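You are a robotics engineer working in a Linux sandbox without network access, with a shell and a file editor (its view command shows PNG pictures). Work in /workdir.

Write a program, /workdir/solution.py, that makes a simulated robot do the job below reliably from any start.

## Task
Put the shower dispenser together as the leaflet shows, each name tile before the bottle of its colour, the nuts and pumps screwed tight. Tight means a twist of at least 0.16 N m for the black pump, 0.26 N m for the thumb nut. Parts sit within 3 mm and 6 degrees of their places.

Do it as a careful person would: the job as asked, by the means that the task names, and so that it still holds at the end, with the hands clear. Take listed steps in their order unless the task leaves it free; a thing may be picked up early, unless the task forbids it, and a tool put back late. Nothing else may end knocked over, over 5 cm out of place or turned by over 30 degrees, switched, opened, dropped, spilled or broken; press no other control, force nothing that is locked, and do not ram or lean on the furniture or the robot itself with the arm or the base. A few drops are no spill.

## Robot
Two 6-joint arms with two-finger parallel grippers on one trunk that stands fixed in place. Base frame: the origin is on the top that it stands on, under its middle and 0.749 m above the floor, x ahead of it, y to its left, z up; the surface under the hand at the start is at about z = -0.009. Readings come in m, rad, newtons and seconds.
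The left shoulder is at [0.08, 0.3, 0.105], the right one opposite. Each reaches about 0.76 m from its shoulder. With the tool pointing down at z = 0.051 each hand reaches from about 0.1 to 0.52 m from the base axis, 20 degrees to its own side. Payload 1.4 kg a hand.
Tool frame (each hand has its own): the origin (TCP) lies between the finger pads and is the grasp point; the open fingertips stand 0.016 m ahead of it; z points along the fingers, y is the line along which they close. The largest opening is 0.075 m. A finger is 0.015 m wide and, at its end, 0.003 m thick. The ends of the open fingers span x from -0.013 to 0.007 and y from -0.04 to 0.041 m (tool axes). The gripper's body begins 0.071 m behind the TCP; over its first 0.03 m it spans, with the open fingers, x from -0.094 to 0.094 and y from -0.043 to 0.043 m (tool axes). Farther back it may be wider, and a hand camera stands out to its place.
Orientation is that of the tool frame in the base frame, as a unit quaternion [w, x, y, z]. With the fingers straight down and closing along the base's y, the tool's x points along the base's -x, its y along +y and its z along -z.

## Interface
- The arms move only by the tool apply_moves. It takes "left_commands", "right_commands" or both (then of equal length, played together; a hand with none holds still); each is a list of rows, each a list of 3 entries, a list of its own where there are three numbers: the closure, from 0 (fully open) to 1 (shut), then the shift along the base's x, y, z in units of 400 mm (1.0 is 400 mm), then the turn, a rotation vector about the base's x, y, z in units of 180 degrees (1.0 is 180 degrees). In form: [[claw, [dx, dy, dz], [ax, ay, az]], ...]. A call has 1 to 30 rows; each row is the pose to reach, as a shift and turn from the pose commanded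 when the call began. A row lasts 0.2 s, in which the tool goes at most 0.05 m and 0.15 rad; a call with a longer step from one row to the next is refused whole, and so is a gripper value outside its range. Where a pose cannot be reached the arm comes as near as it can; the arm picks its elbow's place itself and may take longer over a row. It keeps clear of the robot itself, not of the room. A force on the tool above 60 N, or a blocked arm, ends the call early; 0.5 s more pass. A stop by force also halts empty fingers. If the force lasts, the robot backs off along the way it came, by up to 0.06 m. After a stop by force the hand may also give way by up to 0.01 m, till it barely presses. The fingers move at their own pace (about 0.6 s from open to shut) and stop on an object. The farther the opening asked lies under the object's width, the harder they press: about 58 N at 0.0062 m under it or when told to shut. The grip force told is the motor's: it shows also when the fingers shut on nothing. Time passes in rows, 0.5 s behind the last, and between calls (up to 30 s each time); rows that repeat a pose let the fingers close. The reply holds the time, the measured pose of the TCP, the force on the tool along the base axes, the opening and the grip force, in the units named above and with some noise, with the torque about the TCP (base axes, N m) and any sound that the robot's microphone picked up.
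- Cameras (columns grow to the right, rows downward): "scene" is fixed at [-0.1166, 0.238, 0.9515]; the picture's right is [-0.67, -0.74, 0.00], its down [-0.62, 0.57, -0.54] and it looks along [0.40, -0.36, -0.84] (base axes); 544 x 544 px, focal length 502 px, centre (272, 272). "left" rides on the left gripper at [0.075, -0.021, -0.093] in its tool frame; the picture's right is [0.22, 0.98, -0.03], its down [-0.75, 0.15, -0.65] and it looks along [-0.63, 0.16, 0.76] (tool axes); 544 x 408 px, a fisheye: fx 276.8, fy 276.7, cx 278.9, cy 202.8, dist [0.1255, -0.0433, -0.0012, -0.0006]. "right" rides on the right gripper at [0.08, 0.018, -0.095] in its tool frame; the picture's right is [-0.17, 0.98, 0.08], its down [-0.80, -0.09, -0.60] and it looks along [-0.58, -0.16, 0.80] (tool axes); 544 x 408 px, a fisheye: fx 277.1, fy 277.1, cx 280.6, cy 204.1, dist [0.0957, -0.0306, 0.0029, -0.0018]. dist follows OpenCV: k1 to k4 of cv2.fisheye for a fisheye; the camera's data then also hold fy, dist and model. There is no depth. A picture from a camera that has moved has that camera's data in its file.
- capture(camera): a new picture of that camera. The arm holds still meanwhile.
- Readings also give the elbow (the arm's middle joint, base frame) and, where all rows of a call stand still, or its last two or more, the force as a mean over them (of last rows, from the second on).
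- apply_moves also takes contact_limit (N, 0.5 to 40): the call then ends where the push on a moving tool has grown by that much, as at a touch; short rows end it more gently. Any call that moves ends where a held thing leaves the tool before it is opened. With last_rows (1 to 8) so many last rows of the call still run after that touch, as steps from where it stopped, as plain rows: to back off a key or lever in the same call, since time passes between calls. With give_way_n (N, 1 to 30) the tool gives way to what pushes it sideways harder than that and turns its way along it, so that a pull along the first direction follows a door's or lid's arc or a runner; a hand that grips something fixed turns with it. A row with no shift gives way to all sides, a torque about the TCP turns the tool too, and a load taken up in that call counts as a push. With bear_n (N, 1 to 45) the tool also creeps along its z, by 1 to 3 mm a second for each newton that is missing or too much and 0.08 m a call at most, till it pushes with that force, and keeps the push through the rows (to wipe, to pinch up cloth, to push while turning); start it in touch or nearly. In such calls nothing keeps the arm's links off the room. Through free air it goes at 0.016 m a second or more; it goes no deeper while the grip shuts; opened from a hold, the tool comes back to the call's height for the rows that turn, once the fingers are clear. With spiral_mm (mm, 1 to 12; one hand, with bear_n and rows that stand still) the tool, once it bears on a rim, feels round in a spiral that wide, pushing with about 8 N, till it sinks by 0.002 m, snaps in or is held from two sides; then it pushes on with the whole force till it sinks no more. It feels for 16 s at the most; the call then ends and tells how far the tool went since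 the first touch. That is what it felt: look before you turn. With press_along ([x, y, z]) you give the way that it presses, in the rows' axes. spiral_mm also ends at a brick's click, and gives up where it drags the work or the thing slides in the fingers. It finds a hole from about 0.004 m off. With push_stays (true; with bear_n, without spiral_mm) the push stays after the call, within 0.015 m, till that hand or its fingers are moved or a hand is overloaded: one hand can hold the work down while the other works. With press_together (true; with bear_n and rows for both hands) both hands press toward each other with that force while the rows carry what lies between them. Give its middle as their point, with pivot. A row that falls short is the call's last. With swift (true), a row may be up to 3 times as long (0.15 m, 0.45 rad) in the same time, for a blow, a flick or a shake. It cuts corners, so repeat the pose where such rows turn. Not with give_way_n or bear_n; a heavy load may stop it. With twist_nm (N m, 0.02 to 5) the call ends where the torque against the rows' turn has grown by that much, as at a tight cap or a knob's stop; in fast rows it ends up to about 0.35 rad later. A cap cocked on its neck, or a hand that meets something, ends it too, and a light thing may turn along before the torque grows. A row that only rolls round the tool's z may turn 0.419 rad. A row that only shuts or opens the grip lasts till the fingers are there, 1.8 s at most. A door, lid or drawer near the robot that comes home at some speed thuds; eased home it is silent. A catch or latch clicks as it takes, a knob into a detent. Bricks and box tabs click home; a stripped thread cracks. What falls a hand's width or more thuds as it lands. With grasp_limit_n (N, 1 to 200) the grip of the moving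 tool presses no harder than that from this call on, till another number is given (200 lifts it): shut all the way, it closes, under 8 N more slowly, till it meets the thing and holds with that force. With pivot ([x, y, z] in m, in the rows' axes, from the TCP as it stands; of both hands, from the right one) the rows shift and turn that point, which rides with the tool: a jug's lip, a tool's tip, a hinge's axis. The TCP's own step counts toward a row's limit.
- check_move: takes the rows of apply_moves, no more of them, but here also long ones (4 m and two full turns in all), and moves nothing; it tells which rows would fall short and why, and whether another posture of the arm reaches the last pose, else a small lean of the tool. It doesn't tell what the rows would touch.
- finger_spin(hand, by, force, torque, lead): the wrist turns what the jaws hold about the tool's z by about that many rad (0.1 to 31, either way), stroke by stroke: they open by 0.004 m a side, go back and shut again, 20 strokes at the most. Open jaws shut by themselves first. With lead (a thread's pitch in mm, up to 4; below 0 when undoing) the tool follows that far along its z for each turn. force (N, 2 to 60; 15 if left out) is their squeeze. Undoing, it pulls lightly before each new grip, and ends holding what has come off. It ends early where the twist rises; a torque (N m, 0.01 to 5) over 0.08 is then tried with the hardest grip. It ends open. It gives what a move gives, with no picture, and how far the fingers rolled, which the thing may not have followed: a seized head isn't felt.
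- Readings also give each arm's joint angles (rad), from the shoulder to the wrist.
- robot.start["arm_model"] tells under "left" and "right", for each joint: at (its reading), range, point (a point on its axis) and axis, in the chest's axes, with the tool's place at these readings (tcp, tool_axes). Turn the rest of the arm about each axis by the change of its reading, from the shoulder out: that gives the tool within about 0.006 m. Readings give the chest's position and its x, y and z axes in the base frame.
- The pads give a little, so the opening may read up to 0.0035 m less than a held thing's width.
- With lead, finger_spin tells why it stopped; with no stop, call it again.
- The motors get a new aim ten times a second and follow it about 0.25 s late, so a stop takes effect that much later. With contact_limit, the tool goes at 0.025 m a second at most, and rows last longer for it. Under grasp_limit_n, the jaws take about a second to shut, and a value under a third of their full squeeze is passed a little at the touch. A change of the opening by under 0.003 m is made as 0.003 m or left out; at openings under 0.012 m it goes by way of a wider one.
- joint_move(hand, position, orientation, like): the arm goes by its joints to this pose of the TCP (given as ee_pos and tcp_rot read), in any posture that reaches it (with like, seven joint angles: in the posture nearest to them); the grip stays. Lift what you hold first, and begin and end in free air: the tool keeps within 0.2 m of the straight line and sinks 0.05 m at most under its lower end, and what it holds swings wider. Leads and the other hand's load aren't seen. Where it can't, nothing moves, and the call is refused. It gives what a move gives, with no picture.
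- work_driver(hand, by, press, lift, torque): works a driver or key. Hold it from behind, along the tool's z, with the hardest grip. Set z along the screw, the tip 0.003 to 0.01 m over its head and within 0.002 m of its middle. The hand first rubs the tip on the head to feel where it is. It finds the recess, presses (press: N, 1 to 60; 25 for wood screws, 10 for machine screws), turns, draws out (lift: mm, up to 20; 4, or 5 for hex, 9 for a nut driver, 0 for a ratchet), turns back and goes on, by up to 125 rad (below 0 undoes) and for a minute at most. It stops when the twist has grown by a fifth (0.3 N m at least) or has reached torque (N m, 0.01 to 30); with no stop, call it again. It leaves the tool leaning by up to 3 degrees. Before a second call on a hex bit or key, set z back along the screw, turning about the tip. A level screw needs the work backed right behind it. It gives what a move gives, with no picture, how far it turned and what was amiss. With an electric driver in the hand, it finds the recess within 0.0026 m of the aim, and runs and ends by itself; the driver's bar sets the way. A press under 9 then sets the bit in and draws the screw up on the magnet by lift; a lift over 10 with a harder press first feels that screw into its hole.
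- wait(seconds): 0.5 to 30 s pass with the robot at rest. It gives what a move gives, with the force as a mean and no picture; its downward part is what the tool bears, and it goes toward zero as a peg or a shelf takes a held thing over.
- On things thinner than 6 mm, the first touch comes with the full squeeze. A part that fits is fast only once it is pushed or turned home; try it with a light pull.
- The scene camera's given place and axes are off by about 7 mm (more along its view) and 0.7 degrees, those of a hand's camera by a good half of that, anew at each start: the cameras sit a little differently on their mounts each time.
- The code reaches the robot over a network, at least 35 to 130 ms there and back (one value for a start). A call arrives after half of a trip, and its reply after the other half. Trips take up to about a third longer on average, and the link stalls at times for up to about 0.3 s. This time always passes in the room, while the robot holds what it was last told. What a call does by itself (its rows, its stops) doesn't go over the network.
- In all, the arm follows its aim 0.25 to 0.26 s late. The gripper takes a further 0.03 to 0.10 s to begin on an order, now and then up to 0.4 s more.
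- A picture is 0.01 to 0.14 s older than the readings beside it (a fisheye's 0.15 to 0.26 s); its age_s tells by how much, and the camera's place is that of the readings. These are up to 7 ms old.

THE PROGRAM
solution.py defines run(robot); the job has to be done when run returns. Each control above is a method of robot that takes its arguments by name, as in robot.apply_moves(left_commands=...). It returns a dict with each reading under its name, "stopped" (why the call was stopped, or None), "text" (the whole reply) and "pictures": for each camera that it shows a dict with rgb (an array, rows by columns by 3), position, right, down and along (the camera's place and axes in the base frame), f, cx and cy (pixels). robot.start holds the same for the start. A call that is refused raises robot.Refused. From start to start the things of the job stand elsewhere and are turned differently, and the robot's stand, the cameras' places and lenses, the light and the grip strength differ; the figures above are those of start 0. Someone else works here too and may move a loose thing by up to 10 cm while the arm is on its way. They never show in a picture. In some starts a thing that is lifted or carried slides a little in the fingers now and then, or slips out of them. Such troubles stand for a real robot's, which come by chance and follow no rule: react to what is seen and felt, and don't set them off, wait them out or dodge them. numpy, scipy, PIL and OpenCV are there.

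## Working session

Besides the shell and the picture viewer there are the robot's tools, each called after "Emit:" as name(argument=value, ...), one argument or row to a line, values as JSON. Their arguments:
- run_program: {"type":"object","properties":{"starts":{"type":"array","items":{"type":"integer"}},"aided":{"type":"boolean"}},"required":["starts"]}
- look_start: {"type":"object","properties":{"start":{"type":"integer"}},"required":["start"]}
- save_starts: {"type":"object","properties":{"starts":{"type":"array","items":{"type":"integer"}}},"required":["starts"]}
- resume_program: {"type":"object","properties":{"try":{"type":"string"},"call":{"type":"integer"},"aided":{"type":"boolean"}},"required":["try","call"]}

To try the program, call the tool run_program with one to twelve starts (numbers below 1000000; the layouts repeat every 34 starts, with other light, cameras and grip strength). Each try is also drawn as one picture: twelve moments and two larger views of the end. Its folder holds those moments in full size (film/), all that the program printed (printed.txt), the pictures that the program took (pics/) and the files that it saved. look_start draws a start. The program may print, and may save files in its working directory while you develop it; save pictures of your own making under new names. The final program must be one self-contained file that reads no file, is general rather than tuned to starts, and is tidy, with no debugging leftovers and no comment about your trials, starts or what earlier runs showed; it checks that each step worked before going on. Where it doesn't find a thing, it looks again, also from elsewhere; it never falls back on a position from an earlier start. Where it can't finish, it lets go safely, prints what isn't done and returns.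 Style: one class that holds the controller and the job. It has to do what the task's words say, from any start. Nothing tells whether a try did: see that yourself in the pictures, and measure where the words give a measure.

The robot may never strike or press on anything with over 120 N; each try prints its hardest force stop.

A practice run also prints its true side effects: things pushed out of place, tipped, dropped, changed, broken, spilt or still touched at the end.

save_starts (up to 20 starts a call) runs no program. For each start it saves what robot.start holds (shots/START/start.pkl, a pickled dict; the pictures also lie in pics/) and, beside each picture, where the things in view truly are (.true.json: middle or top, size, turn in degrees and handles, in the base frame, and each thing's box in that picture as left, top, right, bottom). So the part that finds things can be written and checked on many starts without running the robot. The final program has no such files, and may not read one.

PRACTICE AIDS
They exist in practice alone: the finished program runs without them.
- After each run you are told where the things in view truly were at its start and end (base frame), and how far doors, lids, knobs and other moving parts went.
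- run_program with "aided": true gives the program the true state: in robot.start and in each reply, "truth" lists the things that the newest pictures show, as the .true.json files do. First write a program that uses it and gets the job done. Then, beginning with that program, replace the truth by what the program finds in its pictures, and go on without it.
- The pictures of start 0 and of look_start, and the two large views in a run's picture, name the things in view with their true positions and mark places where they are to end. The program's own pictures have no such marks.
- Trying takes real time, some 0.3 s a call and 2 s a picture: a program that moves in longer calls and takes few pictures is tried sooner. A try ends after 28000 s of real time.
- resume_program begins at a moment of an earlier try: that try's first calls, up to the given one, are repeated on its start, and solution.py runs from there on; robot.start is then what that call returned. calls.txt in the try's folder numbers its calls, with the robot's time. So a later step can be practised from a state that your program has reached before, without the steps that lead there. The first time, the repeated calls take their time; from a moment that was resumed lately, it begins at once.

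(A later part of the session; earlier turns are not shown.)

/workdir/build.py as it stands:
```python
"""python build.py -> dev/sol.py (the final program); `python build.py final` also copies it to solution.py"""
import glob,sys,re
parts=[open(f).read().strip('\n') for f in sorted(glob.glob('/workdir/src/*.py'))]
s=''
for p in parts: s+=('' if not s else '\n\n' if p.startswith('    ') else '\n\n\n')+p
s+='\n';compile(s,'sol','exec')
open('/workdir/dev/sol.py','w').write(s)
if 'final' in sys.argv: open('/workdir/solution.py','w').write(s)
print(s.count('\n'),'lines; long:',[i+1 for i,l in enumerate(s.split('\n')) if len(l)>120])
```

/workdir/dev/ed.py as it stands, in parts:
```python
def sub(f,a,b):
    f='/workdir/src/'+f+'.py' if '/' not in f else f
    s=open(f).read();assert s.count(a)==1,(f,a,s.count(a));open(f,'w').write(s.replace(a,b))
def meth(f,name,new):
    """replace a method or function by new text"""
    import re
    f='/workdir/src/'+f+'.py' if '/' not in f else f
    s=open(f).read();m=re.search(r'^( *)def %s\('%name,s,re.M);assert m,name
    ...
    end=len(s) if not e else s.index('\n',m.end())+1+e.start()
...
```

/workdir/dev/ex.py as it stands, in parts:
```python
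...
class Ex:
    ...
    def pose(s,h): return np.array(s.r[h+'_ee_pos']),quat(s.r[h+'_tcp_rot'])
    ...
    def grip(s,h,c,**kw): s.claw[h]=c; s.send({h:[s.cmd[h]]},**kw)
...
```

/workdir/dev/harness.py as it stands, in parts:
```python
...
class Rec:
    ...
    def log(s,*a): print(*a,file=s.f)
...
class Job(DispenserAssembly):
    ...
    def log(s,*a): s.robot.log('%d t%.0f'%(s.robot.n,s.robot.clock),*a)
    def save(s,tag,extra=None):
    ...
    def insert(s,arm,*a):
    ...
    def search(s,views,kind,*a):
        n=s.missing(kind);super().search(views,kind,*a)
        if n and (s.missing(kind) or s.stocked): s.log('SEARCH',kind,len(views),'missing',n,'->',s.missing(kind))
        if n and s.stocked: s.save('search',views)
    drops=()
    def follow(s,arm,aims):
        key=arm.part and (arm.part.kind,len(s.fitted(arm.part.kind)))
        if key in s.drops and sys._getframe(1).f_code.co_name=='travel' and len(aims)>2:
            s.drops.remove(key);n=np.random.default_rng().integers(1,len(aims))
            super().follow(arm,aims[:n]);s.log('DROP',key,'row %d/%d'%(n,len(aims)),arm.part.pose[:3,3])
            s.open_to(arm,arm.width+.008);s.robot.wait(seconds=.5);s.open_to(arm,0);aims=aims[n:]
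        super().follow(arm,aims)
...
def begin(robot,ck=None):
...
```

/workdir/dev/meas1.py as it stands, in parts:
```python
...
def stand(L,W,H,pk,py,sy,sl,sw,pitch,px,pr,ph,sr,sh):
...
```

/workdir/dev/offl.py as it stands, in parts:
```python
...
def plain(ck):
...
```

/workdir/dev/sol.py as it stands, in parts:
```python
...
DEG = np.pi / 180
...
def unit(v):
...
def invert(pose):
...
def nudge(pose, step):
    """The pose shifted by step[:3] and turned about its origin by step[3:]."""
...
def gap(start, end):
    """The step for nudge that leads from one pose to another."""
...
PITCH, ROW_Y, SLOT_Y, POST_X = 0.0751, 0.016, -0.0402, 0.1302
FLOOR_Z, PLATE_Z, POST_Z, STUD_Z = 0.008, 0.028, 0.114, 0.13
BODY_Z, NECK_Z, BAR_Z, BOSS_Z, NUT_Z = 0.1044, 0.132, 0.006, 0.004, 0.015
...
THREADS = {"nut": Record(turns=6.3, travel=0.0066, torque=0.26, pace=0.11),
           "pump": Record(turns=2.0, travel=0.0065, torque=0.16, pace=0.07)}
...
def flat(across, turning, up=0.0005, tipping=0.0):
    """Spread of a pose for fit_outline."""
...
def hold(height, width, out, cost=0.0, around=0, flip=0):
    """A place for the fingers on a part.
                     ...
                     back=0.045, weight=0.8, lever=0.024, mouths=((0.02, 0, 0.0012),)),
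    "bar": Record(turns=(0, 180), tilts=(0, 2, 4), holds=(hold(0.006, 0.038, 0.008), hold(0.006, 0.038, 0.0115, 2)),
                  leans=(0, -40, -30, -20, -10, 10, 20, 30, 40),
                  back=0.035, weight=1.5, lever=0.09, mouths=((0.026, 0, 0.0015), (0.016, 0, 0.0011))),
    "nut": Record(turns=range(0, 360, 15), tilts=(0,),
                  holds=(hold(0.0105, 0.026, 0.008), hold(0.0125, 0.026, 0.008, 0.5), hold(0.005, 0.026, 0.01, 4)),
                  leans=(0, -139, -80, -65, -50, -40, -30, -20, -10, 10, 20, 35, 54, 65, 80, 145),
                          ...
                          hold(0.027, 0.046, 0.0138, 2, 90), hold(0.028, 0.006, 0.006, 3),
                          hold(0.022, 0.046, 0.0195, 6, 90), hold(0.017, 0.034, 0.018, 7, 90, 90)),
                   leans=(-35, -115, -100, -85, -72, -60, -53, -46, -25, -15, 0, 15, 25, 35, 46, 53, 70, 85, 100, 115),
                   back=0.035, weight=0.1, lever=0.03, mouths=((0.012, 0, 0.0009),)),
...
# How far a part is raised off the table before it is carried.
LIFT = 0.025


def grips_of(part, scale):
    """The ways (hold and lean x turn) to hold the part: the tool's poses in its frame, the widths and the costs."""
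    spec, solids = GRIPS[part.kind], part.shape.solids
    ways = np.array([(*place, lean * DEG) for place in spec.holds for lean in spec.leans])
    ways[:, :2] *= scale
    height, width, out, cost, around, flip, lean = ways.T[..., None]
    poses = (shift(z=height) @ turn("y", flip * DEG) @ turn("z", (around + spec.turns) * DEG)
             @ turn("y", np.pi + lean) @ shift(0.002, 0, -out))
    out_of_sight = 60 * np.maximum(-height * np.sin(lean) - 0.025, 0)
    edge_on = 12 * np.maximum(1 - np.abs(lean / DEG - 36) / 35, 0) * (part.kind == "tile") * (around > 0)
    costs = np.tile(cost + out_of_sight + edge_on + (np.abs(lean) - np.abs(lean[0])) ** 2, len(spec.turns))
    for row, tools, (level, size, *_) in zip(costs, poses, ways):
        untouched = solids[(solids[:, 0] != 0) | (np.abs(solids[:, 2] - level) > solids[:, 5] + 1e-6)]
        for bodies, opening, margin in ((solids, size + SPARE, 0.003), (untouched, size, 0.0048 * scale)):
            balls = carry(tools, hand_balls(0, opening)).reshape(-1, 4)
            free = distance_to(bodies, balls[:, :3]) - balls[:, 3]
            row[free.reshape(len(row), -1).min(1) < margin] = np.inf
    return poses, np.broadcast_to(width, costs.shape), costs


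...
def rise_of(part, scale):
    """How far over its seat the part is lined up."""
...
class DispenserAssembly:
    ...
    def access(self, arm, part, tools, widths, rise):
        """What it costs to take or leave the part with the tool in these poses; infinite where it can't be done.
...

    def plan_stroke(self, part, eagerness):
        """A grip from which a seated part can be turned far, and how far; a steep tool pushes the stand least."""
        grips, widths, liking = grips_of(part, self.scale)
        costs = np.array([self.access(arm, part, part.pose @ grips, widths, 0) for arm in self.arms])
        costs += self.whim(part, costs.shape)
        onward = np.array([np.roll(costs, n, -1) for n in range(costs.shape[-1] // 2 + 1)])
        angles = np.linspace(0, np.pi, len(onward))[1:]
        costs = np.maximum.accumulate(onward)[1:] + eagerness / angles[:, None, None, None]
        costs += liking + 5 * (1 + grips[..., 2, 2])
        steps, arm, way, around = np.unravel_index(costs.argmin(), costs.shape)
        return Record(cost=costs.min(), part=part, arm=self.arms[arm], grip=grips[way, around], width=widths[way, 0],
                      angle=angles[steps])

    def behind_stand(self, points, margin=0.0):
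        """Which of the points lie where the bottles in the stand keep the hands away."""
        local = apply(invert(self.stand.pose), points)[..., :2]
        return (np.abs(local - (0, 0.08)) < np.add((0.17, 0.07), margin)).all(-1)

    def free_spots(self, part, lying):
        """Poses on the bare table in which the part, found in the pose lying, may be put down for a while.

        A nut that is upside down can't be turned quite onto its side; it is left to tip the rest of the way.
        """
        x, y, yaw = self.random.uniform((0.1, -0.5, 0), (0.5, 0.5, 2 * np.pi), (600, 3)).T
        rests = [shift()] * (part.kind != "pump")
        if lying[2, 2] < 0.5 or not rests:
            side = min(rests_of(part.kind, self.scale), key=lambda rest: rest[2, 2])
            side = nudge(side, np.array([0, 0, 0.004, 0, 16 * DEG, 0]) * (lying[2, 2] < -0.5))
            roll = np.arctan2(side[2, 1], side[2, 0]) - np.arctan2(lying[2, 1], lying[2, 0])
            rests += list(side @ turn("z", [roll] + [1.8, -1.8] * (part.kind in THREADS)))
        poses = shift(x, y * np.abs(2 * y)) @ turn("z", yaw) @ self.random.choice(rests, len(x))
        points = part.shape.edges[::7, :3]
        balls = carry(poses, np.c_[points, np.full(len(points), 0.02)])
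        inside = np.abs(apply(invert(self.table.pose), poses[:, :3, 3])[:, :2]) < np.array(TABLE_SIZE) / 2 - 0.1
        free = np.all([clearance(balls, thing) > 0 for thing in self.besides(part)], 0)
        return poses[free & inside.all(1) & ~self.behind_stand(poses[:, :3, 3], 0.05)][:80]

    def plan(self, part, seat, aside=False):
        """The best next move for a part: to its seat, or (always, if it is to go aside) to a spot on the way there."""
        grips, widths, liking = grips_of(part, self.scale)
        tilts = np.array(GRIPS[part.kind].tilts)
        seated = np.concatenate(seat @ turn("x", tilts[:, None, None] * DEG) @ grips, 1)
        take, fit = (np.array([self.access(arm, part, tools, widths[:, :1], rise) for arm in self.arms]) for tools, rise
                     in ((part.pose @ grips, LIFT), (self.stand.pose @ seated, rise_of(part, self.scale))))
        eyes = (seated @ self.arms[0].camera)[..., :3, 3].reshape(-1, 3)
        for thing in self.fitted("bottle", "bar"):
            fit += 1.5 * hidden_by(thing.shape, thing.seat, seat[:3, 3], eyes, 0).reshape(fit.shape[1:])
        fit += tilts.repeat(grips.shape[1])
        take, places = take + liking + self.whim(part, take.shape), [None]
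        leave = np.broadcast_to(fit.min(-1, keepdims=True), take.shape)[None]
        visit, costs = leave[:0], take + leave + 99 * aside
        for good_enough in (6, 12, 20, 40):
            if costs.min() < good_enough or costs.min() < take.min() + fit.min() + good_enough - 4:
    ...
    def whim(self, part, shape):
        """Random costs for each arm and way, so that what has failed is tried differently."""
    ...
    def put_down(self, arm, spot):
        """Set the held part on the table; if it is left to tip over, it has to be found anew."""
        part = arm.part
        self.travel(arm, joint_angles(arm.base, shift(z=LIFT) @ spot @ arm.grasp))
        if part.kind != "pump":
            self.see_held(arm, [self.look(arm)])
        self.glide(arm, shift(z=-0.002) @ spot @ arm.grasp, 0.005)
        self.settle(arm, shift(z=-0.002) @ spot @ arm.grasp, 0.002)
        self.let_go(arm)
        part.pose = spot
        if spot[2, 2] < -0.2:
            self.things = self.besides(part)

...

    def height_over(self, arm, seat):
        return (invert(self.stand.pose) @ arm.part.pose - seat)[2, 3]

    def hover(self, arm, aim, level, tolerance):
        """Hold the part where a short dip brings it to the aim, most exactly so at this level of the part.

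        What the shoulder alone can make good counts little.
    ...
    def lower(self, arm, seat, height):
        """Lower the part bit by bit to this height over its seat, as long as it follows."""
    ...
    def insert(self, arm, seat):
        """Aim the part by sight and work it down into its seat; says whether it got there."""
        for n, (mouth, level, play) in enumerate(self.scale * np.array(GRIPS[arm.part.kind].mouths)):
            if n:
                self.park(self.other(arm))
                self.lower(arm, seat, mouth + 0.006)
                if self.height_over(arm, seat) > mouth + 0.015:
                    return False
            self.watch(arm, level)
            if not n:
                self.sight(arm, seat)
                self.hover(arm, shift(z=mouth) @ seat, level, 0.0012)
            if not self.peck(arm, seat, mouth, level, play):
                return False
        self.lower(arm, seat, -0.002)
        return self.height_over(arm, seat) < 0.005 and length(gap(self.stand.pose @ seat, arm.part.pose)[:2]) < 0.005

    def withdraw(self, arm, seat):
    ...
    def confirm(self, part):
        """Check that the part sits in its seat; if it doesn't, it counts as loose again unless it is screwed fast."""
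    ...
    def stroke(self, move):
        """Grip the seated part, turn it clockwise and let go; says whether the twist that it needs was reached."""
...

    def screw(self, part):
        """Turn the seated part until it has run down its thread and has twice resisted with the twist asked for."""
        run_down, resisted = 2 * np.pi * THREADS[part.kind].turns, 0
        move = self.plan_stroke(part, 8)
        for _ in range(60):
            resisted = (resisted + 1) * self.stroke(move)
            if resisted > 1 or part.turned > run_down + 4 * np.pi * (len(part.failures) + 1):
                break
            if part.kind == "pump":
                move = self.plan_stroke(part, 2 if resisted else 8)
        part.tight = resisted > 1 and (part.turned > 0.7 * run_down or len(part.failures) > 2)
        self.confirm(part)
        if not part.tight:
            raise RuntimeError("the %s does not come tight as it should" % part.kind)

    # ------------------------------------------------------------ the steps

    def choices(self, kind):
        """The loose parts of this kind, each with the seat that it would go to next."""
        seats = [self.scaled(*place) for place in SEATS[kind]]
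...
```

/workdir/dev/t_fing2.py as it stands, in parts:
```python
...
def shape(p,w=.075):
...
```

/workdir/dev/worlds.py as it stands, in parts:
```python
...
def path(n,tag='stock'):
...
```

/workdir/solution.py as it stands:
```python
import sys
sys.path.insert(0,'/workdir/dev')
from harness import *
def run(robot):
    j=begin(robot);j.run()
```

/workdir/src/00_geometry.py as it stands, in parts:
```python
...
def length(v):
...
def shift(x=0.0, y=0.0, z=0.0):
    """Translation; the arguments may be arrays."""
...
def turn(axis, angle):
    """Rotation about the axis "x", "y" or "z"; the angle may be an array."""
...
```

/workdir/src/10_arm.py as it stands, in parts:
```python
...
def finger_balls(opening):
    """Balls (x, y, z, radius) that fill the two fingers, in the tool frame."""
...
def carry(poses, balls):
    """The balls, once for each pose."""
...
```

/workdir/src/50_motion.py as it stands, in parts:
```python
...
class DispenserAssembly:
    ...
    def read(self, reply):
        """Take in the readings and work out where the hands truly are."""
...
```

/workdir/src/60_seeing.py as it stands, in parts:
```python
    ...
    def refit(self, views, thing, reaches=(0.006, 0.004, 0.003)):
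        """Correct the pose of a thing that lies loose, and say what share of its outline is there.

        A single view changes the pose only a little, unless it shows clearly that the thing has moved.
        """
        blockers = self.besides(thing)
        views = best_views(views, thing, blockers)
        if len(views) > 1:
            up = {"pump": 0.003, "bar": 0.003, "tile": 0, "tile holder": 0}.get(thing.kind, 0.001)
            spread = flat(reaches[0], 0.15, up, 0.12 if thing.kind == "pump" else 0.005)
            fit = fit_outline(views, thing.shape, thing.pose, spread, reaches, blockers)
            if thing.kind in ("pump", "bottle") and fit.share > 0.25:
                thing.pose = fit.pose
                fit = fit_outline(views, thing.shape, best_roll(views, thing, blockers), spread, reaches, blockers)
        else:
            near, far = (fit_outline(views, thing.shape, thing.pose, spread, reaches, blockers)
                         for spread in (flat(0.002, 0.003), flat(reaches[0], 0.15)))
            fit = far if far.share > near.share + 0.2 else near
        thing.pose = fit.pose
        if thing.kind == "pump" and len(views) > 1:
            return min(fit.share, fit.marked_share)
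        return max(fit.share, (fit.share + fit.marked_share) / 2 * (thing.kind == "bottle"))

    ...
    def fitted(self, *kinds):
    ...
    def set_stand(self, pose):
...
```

```bash
cd /workdir/dev; cat > e.py <<'E'
from ed import *
sub('45_grips','''holds=(hold(0.0105, 0.026, 0.008), hold(0.0125, 0.026, 0.008, 0.5), hold(0.005, 0.026, 0.01, 4)),''',
'''holds=(hold(0.0105, 0.026, 0.008), hold(0.0125, 0.026, 0.008, 0.5), hold(0.0145, 0.026, 0.008, 1.5),
                         hold(0.005, 0.026, 0.01, 4)),''')
meth('65_planning','plan_stroke','''
    def plan_stroke(self, part, eagerness):
        """A grip from which a seated part can be turned far, and how far; a steep tool pushes the stand least.

        The fingertips keep well over the bar while a nut runs down, or their rubbing would pass for its twist.
        """
        grips, widths, liking = grips_of(part, self.scale)
        sink = (part.seat[2, 3] - (POST_Z + BAR_Z) * self.scale + 0.003) * (part.kind == "nut")
        costs = np.array([self.access(arm, part, shift(z=-sink) @ part.pose @ grips, widths, sink)
                          for arm in self.arms])
        costs += self.whim(part, costs.shape)
        onward = np.array([np.roll(costs, n, -1) for n in range(costs.shape[-1] // 2 + 1)])
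        angles = np.linspace(0, np.pi, len(onward))[1:]
        costs = np.maximum.accumulate(onward)[1:] + eagerness / angles[:, None, None, None]
        costs += liking + 5 * (1 + grips[..., 2, 2])
        steps, arm, way, around = np.unravel_index(costs.argmin(), costs.shape)
        return Record(cost=costs.min(), part=part, arm=self.arms[arm], grip=grips[way, around], width=widths[way, 0],
                      angle=angles[steps])
''')
meth('70_handling','screw','''
    def screw(self, part):
        """Turn the seated part down its thread until two strokes in a row meet the twist asked for almost at once."""
        run_down, firm = 2 * np.pi * THREADS[part.kind].turns, 0
        move = self.plan_stroke(part, 8)
        for _ in range(70):
            before = part.turned
            resisted = self.stroke(move)
            firm = (firm + 1) * (resisted and part.turned - before < 0.3)
            if firm > 1 or part.turned > run_down + 4 * np.pi * (len(part.failures) + 1):
                break
            if resisted or part.kind == "pump" or move.eagerness < 8:
                move = self.plan_stroke(part, 2 if resisted else 8)
        part.tight = firm > 1 and (part.turned > 0.7 * run_down or len(part.failures) > 2)
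        self.confirm(part)
        if not part.tight:
            raise RuntimeError("the %s does not come tight as it should" % part.kind)
        print("A %s is tight after %.2f turns." % (part.kind, part.turned / (2 * np.pi)))
''')
E
python e.py; cd ..; python build.py; cd dev; cat > t_x.py <<'E'
from offl import *
for run in sys.argv[1:]:
    j,n,T=plain('042_start%s/ck_*end.pkl'%run)
    j.things=[t for t in j.things if t.kind not in('pump','tile')]
    for p in j.fitted('nut'):
        o=''
        for z,e in((.1266,8),(.12,2)):
            p.seat[2,3]=z*j.scale;j.set_stand(j.stand.pose);t=time.time();m=j.plan_stroke(p,e)
            b=carry(m.grip[None],finger_balls(.026))[0]
            o+=' | %s c%.1f lean %.0f az %.0f ang %.0f low %.1f %.1fs'%(m.arm.name[0],m.cost,np.arctan2(m.grip[2,0],-m.grip[2,2])/DEG,np.arctan2(m.grip[1,1],m.grip[0,1])/DEG,m.angle/DEG,1e3*(b[:,2]-b[:,3]).min(),time.time()-t)
        print(run,'%.2f'%j.scale,o)
E
python t_x.py 47 48 49 50 52 53 56 60
```

```text
1983 lines; long: []
47 1.00  | r c11.3 lean -20 az 15 ang 90 low 4.9 0.5s | r c8.4 lean -20 az 15 ang 90 low 4.9 0.5s
47 1.00  | r c9.9 lean -10 az 45 ang 105 low 5.6 0.5s | r c7.2 lean -10 az 45 ang 105 low 5.6 0.4s
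48 0.95  | r c8.8 lean -0 az 30 ang 180 low 5.7 0.6s | r c7.5 lean -0 az 30 ang 180 low 5.7 0.5s
48 0.95  | r c9.8 lean -10 az -90 ang 135 low 4.8 0.6s | r c8.0 lean -10 az -105 ang 105 low 4.8 0.6s
49 1.08  | l c10.2 lean -30 az -150 ang 105 low 5.5 0.5s | l c7.2 lean -20 az -165 ang 75 low 6.0 0.4s
49 1.08  | r c9.1 lean -10 az 135 ang 105 low 6.7 0.4s | r c6.2 lean -10 az 135 ang 90 low 6.7 0.4s
50 0.94  | l c10.4 lean -10 az -90 ang 135 low 4.6 0.6s | l c8.4 lean -10 az -105 ang 105 low 4.6 0.6s
50 0.94  | l c7.9 lean -0 az -30 ang 180 low 5.6 0.6s | l c6.6 lean -0 az -30 ang 180 low 5.6 0.5s
52 1.02  | r c11.2 lean -20 az 15 ang 105 low 5.2 0.4s | r c8.0 lean -20 az -0 ang 75 low 5.2 0.4s
52 1.02  | r c10.4 lean -20 az 15 ang 105 low 5.2 0.4s | r c7.5 lean -10 az -0 ang 75 low 5.9 0.4s
53 1.08  | l c9.5 lean -20 az -15 ang 105 low 5.9 0.3s | l c6.7 lean -10 az -30 ang 75 low 6.7 0.3s
53 1.08  | l c9.2 lean -20 az 45 ang 120 low 5.9 0.4s | l c6.8 lean -20 az 30 ang 105 low 5.9 0.4s
56 0.92  | r c16.1 lean -20 az -120 ang 120 low 3.7 0.5s | r c11.6 lean -10 az -165 ang 45 low 4.4 0.5s
56 0.92  | r c12.0 lean -10 az -120 ang 105 low 4.4 0.3s | r c9.5 lean -10 az -135 ang 90 low 4.4 0.4s
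60 0.94  | r c9.8 lean -10 az 45 ang 135 low 4.7 0.6s | r c8.2 lean -10 az 45 ang 135 low 4.7 0.6s
60 0.94  | r c10.2 lean -10 az -105 ang 120 low 4.7 0.4s | r c8.2 lean -10 az -120 ang 105 low 4.7 0.4s
```

```bash
cd /workdir/dev; cat > e.py <<'E'
from ed import *
meth('70_handling','screw','''
    def screw(self, part):
        """Turn the seated part down its thread until two strokes in a row meet the twist asked for almost at once."""
        run_down, resisted, firm = 2 * np.pi * THREADS[part.kind].turns, False, 0
        for _ in range(70):
            before = part.turned
            resisted = self.stroke(self.plan_stroke(part, 2 if resisted else 8))
            firm = (firm + 1) * (resisted and part.turned - before < 0.3)
            if firm > 1 or part.turned > run_down + 4 * np.pi * (len(part.failures) + 1):
                break
        part.tight = firm > 1 and (part.turned > 0.7 * run_down or len(part.failures) > 2)
        self.confirm(part)
        if not part.tight:
            raise RuntimeError("the %s does not come tight as it should" % part.kind)
        print("A %s is tight after %.2f turns." % (part.kind, part.turned / (2 * np.pi)))
''')
sub('45_grips','''    "bar": Record(turns=(0, 180), tilts=(0, 2, 4), holds=(hold(0.006, 0.038, 0.008), hold(0.006, 0.038, 0.0115, 2)),
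''','''    "bar": Record(turns=(0, 180), tilts=(0, 2, 4),
                  holds=(hold(0.006, 0.038, 0.002), hold(0.006, 0.038, 0.008, 3), hold(0.006, 0.038, 0.0115, 5)),
''')
sub('45_grips','''LIFT = 0.025
''','''LIFT = 0.025
# How far the bar is left to slide down the studs, since the fingertips reach below it.
BAR_SLIDE = 0.0075
''')
sub('65_planning','''        take, fit = (np.array([self.access(arm, part, tools, widths[:, :1], rise) for arm in self.arms]) for tools, rise
                     in ((part.pose @ grips, LIFT), (self.stand.pose @ seated, rise_of(part, self.scale))))
''','''        slide = BAR_SLIDE * (part.kind == "bar")
        ends = (part.pose @ grips, LIFT), (shift(z=slide) @ self.stand.pose @ seated, rise_of(part, self.scale) - slide)
        take, fit = (np.array([self.access(arm, part, tools, widths[:, :1], rise) for arm in self.arms])
                     for tools, rise in ends)
''')
sub('70_handling','''        self.lower(arm, seat, -0.002)
        return self.height_over(arm, seat) < 0.005 and length(gap(self.stand.pose @ seat, arm.part.pose)[:2]) < 0.005
''','''        slide = BAR_SLIDE * (arm.part.kind == "bar")
        self.lower(arm, seat, slide - 0.002)
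        miss = gap(shift(z=slide) @ self.stand.pose @ seat, arm.part.pose)
        return max(miss[2], length(miss[:2])) < 0.005
''')
sub('60_seeing','''            spread = flat(reaches[0], 0.15, up, 0.12 if thing.kind == "pump" else 0.005)
''','''            spread = flat(reaches[0], 0.15, up, 0.12 if thing.kind == "pump" else 0.005)
            if thing.kind == "bar":
                spread = np.c_[spread, np.r_[0 * Z, 0.06 * thing.pose[:3, 1]]]
''')
E
python e.py; cd ..; python build.py; cd dev; cat > t_x.py <<'E'
from offl import *
for f in sorted(glob.glob('/workdir/runs/04[02]_start*/log.txt'))+sorted(glob.glob('/workdir/runs/038_start*/log.txt')):
    run=f.split('/')[3];l=[l for l in open(f) if 'TAKE bar' in l][0]
    j,n,T=plain('%s/ck_%04d_take.pkl'%(run,int(l.split()[0])))
    m=min((j.plan(p,s) for p,s in j.choices('bar')),key=lambda m:m.cost)
    b=carry(m.grip[None],finger_balls(.038))[0]
    print(run,' '.join(l.split()[4:9]),'->',m.arm.name,'%.1f lean %.0f low %.1f'%(m.cost,np.arctan2(m.grip[2,0],-m.grip[2,2])/DEG,1e3*(b[:,2]-b[:,3]).min()),'spot' if m.spot is not None else '','tilt %.0f'%(np.arccos(m.seat[2,2].round(5))/DEG))
E
python t_x.py
```

```text
1989 lines; long: []Traceback (most recent call last):
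  File "/workdir/dev/t_x.py", line 3, in <module>
    run=f.split('/')[3];l=[l for l in open(f) if 'TAKE bar' in l][0]
                          ~~~~~~~~~~~~~~~~~~~~~~~~~~~~~~~~~~~~~~~^^^
IndexError: list index out of range
```

```bash
cd /workdir/dev; sed -i "s/    run=f.split('\/')\[3\];l=\[l for l in open(f) if 'TAKE bar' in l\]\[0\]/    run=f.split('\/')[3];l=([l for l in open(f) if 'TAKE bar' in l]+[0])[0]\n    if not l: continue/" t_x.py; python t_x.py
```

```text
040_start23 right cost 7.8 lean 10 -> right 7.9 lean 10 low -3.1  tilt 0
040_start24 right cost 12.5 lean 10 -> right 11.6 lean 20 low -3.4  tilt 2
040_start25 left cost 8.5 lean -20 -> left 8.1 lean -20 low -3.5  tilt 0
040_start26 right cost 8.3 lean -0 -> right 8.8 lean 10 low -3.3  tilt 0
040_start27 left cost 8.3 lean -20 -> left 7.8 lean -20 low -3.5  tilt 0
040_start28 right cost 7.8 lean -0 -> right 7.9 lean 10 low -3.2  tilt 0
040_start29 left cost 9.2 lean -20 -> left 8.9 lean -20 low -3.4  tilt 0
040_start30 left cost 7.8 lean -10 -> left 7.9 lean -10 low -2.9  tilt 0
040_start31 right cost 8.6 lean 20 -> right 8.4 lean 20 low -3.3  tilt 0
040_start32 right cost 7.8 lean -10 -> right 8.0 lean -20 low -3.5  tilt 0
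042_start47 right cost 8.3 lean 10 -> right 8.4 lean -20 low -3.7  tilt 0
042_start48 right cost 7.9 lean -0 -> right 8.2 lean 10 low -3.3  tilt 0
042_start49 right cost 7.6 lean 10 -> right 7.8 lean -20 low -3.2  tilt 0
042_start50 left cost 13.8 lean 20 -> left 12.4 lean 20 low -4.1  tilt 0
042_start51 right cost 11.6 lean 20 -> left 8.8 lean -40 low -4.7  tilt 0
042_start52 right cost 9.4 lean 10 -> right 9.8 lean 20 low -3.5  tilt 0
042_start53 left cost 12.5 lean 10 -> left 12.1 lean -0 low -7.5  tilt 2
042_start54 left cost 9.1 lean -0 -> left 8.7 lean -0 low -8.1  tilt 0
042_start55 left cost 8.9 lean -10 -> right 8.1 lean -20 low -4.0  tilt 0
042_start56 right cost 11.5 lean -0 -> right 11.2 lean 10 low -3.4  tilt 2
042_start60 right cost 8.4 lean -0 -> right 8.9 lean 10 low -3.3  tilt 0
042_start67 left cost 8.4 lean -20 -> left 7.9 lean -20 low -3.5  tilt 0
038_start1 left cost 6.4 lean -10 -> left 7.8 lean -20 low -3.6  tilt 0
038_start10 left cost 12.0 lean 30 -> left 13.8 lean 30 low -3.7  tilt 4
038_start11 right cost 6.3 lean -0 -> right 8.0 lean -0 low -8.1  tilt 0
038_start12 right cost 6.2 lean -10 -> right 7.9 lean -20 low -3.8  tilt 0
038_start13 right cost 7.3 lean 10 -> right 8.7 lean -20 low -3.7  tilt 0
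038_start16 left cost 9.4 lean 30 -> left 12.1 lean 20 low -4.1  tilt 0
038_start2 left cost 6.1 lean -30 -> left 8.1 lean -30 low -4.4  tilt 0
038_start33 left cost 6.7 lean -20 -> left 7.9 lean -20 low -3.5  tilt 0
038_start5 right cost 6.5 lean -20 -> right 7.7 lean -20 low -3.6  tilt 0
038_start6 left cost 6.6 lean -10 -> left 8.0 lean -10 low -2.9  tilt 0
038_start8 right cost 7.5 lean 20 -> right 9.6 lean 20 low -3.6  tilt 0
038_start9 right cost 6.2 lean -20 -> right 7.9 lean -20 low -3.9  tilt 0
```

```bash
cd /workdir/dev; cat > e.py <<'E'
from ed import *
sub('45_grips','hold(0.006, 0.038, 0.002), hold(0.006, 0.038, 0.008, 3), hold(0.006, 0.038, 0.0115, 5)','hold(0.006, 0.038, 0.0025), hold(0.006, 0.038, 0.008, 6), hold(0.006, 0.038, 0.0115, 8)')
sub('45_grips','BAR_SLIDE = 0.0075','BAR_SLIDE = 0.009')
sub('70_handling','''        slide = BAR_SLIDE * (arm.part.kind == "bar")
        self.lower(arm, seat, slide - 0.002)
        miss = gap(shift(z=slide) @ self.stand.pose @ seat, arm.part.pose)
        return max(miss[2], length(miss[:2])) < 0.005
''','''        slide = BAR_SLIDE * (arm.part.kind == "bar")
        self.lower(arm, seat, slide / 2 - 0.002)
        miss = gap(self.stand.pose @ seat, arm.part.pose)
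        return miss[2] < max(slide + 0.002, 0.005) and length(miss[:2]) < 0.005
''')
E
python e.py; cd ..; python build.py; cd dev; python t_x.py | cut -d'>' -f2 | paste - -
```

```text
1989 lines; long: []
 right 6.3 lean 10 low -8.5  tilt 0	 right 10.1 lean 10 low -8.1  tilt 2
 left 6.8 lean -20 low -8.6  tilt 0	 right 6.8 lean -0 low -7.8  tilt 0
 left 6.3 lean -20 low -8.7  tilt 0	 right 6.2 lean -0 low -7.8  tilt 0
 right 7.8 lean -20 low -8.5  tilt 0	 left 6.2 lean -10 low -8.3  tilt 0
 right 6.7 lean 10 low -7.9  tilt 0	 right 6.4 lean -10 low -8.2  tilt 0
 right 6.9 lean 10 low -8.3  tilt 0	 right 6.4 lean -0 low -7.8  tilt 0
 right 6.1 lean 10 low -7.9  tilt 0	 left 13.2 lean 20 low -9.2  tilt 0
 right 10.5 lean 20 low -9.1  tilt 0	 right 12.6 lean 20 low -3.5  tilt 0
 left 10.1 lean -0 low -7.0  tilt 2	 left 7.1 lean -0 low -7.6  tilt 0
 right 7.0 lean -20 low -9.2  tilt 0	 right 9.6 lean 20 low -9.3  tilt 0
 right 7.1 lean -0 low -7.8  tilt 0	 left 6.5 lean -20 low -8.7  tilt 0
 left 6.2 lean -10 low -8.3  tilt 0	 left 11.6 lean 30 low -8.5  tilt 2
 right 6.3 lean -0 low -7.6  tilt 0	 right 6.3 lean -10 low -8.5  tilt 0
 right 7.8 lean 10 low -8.4  tilt 0	 left 12.9 lean 20 low -9.2  tilt 0
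 left 7.1 lean -20 low -9.1  tilt 0	 left 6.5 lean -20 low -8.7  tilt 0
 right 6.3 lean -10 low -8.3  tilt 0	 left 6.3 lean -10 low -8.3  tilt 0
 right 8.0 lean 10 low -8.3  tilt 0	 right 6.4 lean -10 low -8.5  tilt 0
```

```bash
cd /workdir/dev; cat > e.py <<'E'
from ed import *
sub('45_grips','hold(0.006, 0.038, 0.0025)','hold(0.006, 0.038, 0.0035)')
sub('45_grips','BAR_SLIDE = 0.009','BAR_SLIDE = 0.008')
sub('45_grips','(0.016, 0, 0.0011)','(0.017, 0, 0.0011)')
sub('70_handling','''        self.lower(arm, seat, slide / 2 - 0.002)
        miss = gap(self.stand.pose @ seat, arm.part.pose)
        return miss[2] < max(slide + 0.002, 0.005) and length(miss[:2]) < 0.005
''','''        self.lower(arm, seat, slide - 0.002)
        return max(self.height_over(arm, seat) - slide, length(gap(self.stand.pose @ seat, arm.part.pose)[:2])) < 0.005
''')
meth('70_handling','height_over','''
    def height_over(self, arm, seat):
        """How far the held part is over its seat; for the bar, its higher end."""
        pose = invert(self.stand.pose) @ arm.part.pose
        return pose[2, 3] - seat[2, 3] + abs(pose[2, 0]) * POST_X * (arm.part.kind == "bar")
''')
E
python e.py; cd ..; python build.py; cd dev; cat > t_x.py <<'E'
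from offl import *
import sol
def chain(j,kind,p):
    o=''
    for i in range(4):
        t=time.time();m=min((j.plan(q,s) for q,s in j.choices(kind) if q is p),key=lambda m:m.cost)
        o+=' | %s c%.0f w%.0f L%.0f %.0fs'%(m.arm.name[0],m.cost,m.width*1e3,np.arctan2(m.grip[2,0],-m.grip[2,2])/DEG,time.time()-t)
        if m.spot is None or m.cost>100: break
        m.part.pose=m.spot
        if m.spot[2,2]<-.2: a=unit(np.cross(m.spot[:3,2],Z));m.part.pose=nudge(m.spot,np.r_[0,0,-.004,a*16*DEG])
    return o
if __name__=='__main__':
  for run in('041_start2','041_start26','041_start10'):
    l=[l for l in open('/workdir/runs/%s/log.txt'%run) if 'TAKE nut' in l][-1]
    j,n,T=plain('%s/ck_%04d_take.pkl'%(run,int(l.split()[0])));p=j.extra.part;p.failures=[]
    print(run,l.strip(),(invert(j.stand.pose)@p.pose)[:3,2:].T,[(t.kind,(invert(j.stand.pose)@t.pose)[:2,3]) for t in j.things if t is not p and length(t.pose[:3,3]-p.pose[:3,3])<.15]);print(chain(j,'nut',p))
E
python t_x.py
```

```text
1990 lines; long: []
041_start2 998 t2045 TAKE nut left cost inf lean -0 w25 [ 0.399 -0.231  0.011] [[ 0.015  1.    -0.002]
 [ 0.141  0.092  0.011]] [('walls', array([0.035, 0.019])), ('bottle', array([0.072, 0.015])), ('nut', array([0.125, 0.015]))]
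 | l cinf w25 L-0 30s
041_start26 810 t1730 TAKE nut left cost inf lean -0 w24 [ 0.373 -0.433  0.039] [[-0.924 -0.382 -0.003]
 [ 0.137  0.045  0.038]] [('stand', array([0., 0.])), ('bottle', array([0.071, 0.015])), ('bottle', array([0.   , 0.015])), ('nut', array([0.123, 0.015]))]
 | l cinf w24 L-0 28s
041_start10 818 t1728 TAKE nut right cost 173.0 lean -139 w28 [0.321 0.05  0.02 ] spot [ 0.264 -0.266] [[-0.003 -0.003 -1.   ]
 [ 0.186 -0.035  0.02 ]] [('pump holder', array([ 0.316, -0.047])), ('bottle', array([0.081, 0.017]))]
 | r c149 w28 L-139 40s
```

```bash
cd /workdir/dev; cat > e.py <<'E'
from ed import *
sub('45_grips','''    poses = (shift(z=height) @ turn("y", flip * DEG) @ turn("z", (around + spec.turns) * DEG)
''','''    poses = (shift(z=height) @ turn("z", np.array(spec.turns) * DEG) @ turn("y", flip * DEG) @ turn("z", around * DEG)
''')
sub('45_grips','''                         hold(0.005, 0.026, 0.01, 4)),
                  leans=(0, -139, -80, -65, -50, -40, -30, -20, -10, 10, 20, 35, 54, 65, 80, 145),''','''                         hold(0.005, 0.026, 0.01, 4), *(hold(0.0075, 0.015, 0.009, 8, way, 90) for way in (90, -90))),
                  leans=(0, -160, -139, -110, -90, -70, -50, -40, -30, -20, -10, 10, 20, 35, 54, 70, 90, 110, 145, 175),''')
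sub('45_grips','''                          hold(0.022, 0.046, 0.0195, 6, 90), hold(0.017, 0.034, 0.018, 7, 90, 90)),''','''                          hold(0.022, 0.046, 0.0195, 6, 90),
                          *(hold(0.017, 0.034, 0.018, 7, way, 90) for way in (90, -90))),''')
E
python e.py; cd ..; python build.py; cd dev; python t_x.py
```

```text
1991 lines; long: []
041_start2 998 t2045 TAKE nut left cost inf lean -0 w25 [ 0.399 -0.231  0.011] [[ 0.015  1.    -0.002]
 [ 0.141  0.092  0.011]] [('walls', array([0.035, 0.019])), ('bottle', array([0.072, 0.015])), ('nut', array([0.125, 0.015]))]
 | r c143 w25 L-90 8s
041_start26 810 t1730 TAKE nut left cost inf lean -0 w24 [ 0.373 -0.433  0.039] [[-0.924 -0.382 -0.003]
 [ 0.137  0.045  0.038]] [('stand', array([0., 0.])), ('bottle', array([0.071, 0.015])), ('bottle', array([0.   , 0.015])), ('nut', array([0.123, 0.015]))]
 | r c56 w24 L90 15s | r c6 w24 L54 1s
041_start10 818 t1728 TAKE nut right cost 173.0 lean -139 w28 [0.321 0.05  0.02 ] spot [ 0.264 -0.266] [[-0.003 -0.003 -1.   ]
 [ 0.186 -0.035  0.02 ]] [('pump holder', array([ 0.316, -0.047])), ('bottle', array([0.081, 0.017]))]
 | r c148 w28 L-139 55s
```

```bash
cd /workdir/dev; cat > e.py <<'E'
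from ed import *
sub('45_grips','''    for row, tools, (level, size, *_) in zip(costs, poses, ways):
        untouched = solids[(solids[:, 0] != 0) | (np.abs(solids[:, 2] - level) > solids[:, 5] + 1e-6)]
''','''    for row, tools, level, size, end_on in zip(costs, poses, height, width.flat, flip):
        untouched = solids[(solids[:, 0] != 0) | (np.abs(solids[:, 2] - level) > solids[:, 5] + 1e-6 + end_on)]
''')
sub('65_planning','''            rests += list(side @ turn("z", [roll] + [1.8, -1.8] * (part.kind in THREADS)))
''','''            rests += list(side @ turn("z", [roll] + [1.8, -1.8] * (part.kind in THREADS)))
            rests += [shift(z=part.shape.high[2]) @ turn("x", np.pi)] * int(lying[2, 2] < -0.5)
''')
sub('70_handling','''        if spot[2, 2] < -0.2:''','''        if -0.9 < spot[2, 2] < -0.2:''')
E
python e.py; sed -i 's/if m.spot\[2,2\]<-.2:/if -.9<m.spot[2,2]<-.2:/' t_x.py; cd ..; python build.py; cd dev; python t_x.py | grep '^ |'
```

```text
1992 lines; long: []
 | r c19 w14 L45 9s | l c5 w25 L54 1s
 | r c29 w14 L45 6s | l c5 w24 L-70 1s
 | r c87 w28 L-160 46s | r c22 w28 L145 13s | l c5 w28 L54 1s
```

```bash
cd /workdir; cat > solution.py <<'E'
import sys
sys.path.insert(0,'/workdir/dev')
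from harness import *
def run(robot):
    n=int(os.getcwd().split('start')[-1])
    j=begin(robot);j.patience=5
    j.drops=[('nut',n%2)]*(n in(68,69,70,71))+[('bar',0)]*(n in(72,73))
    j.run()
E
cp solution.py data/drop3.py; python - <<'E'
import re
s=open('/workdir/dev/harness.py').read()
s=s.replace("n=np.random.default_rng().integers(1,len(aims))","n=np.random.default_rng().integers(1,max(2,int(.75*len(aims))))")
s=s.replace("if n and s.stocked: s.save('search',views)","if n and s.stocked and len(views)<42: s.save('search',views)")
open('/workdir/dev/harness.py','w').write(s)
E
cp -r src data/src_043
```

```text
(no output)
```

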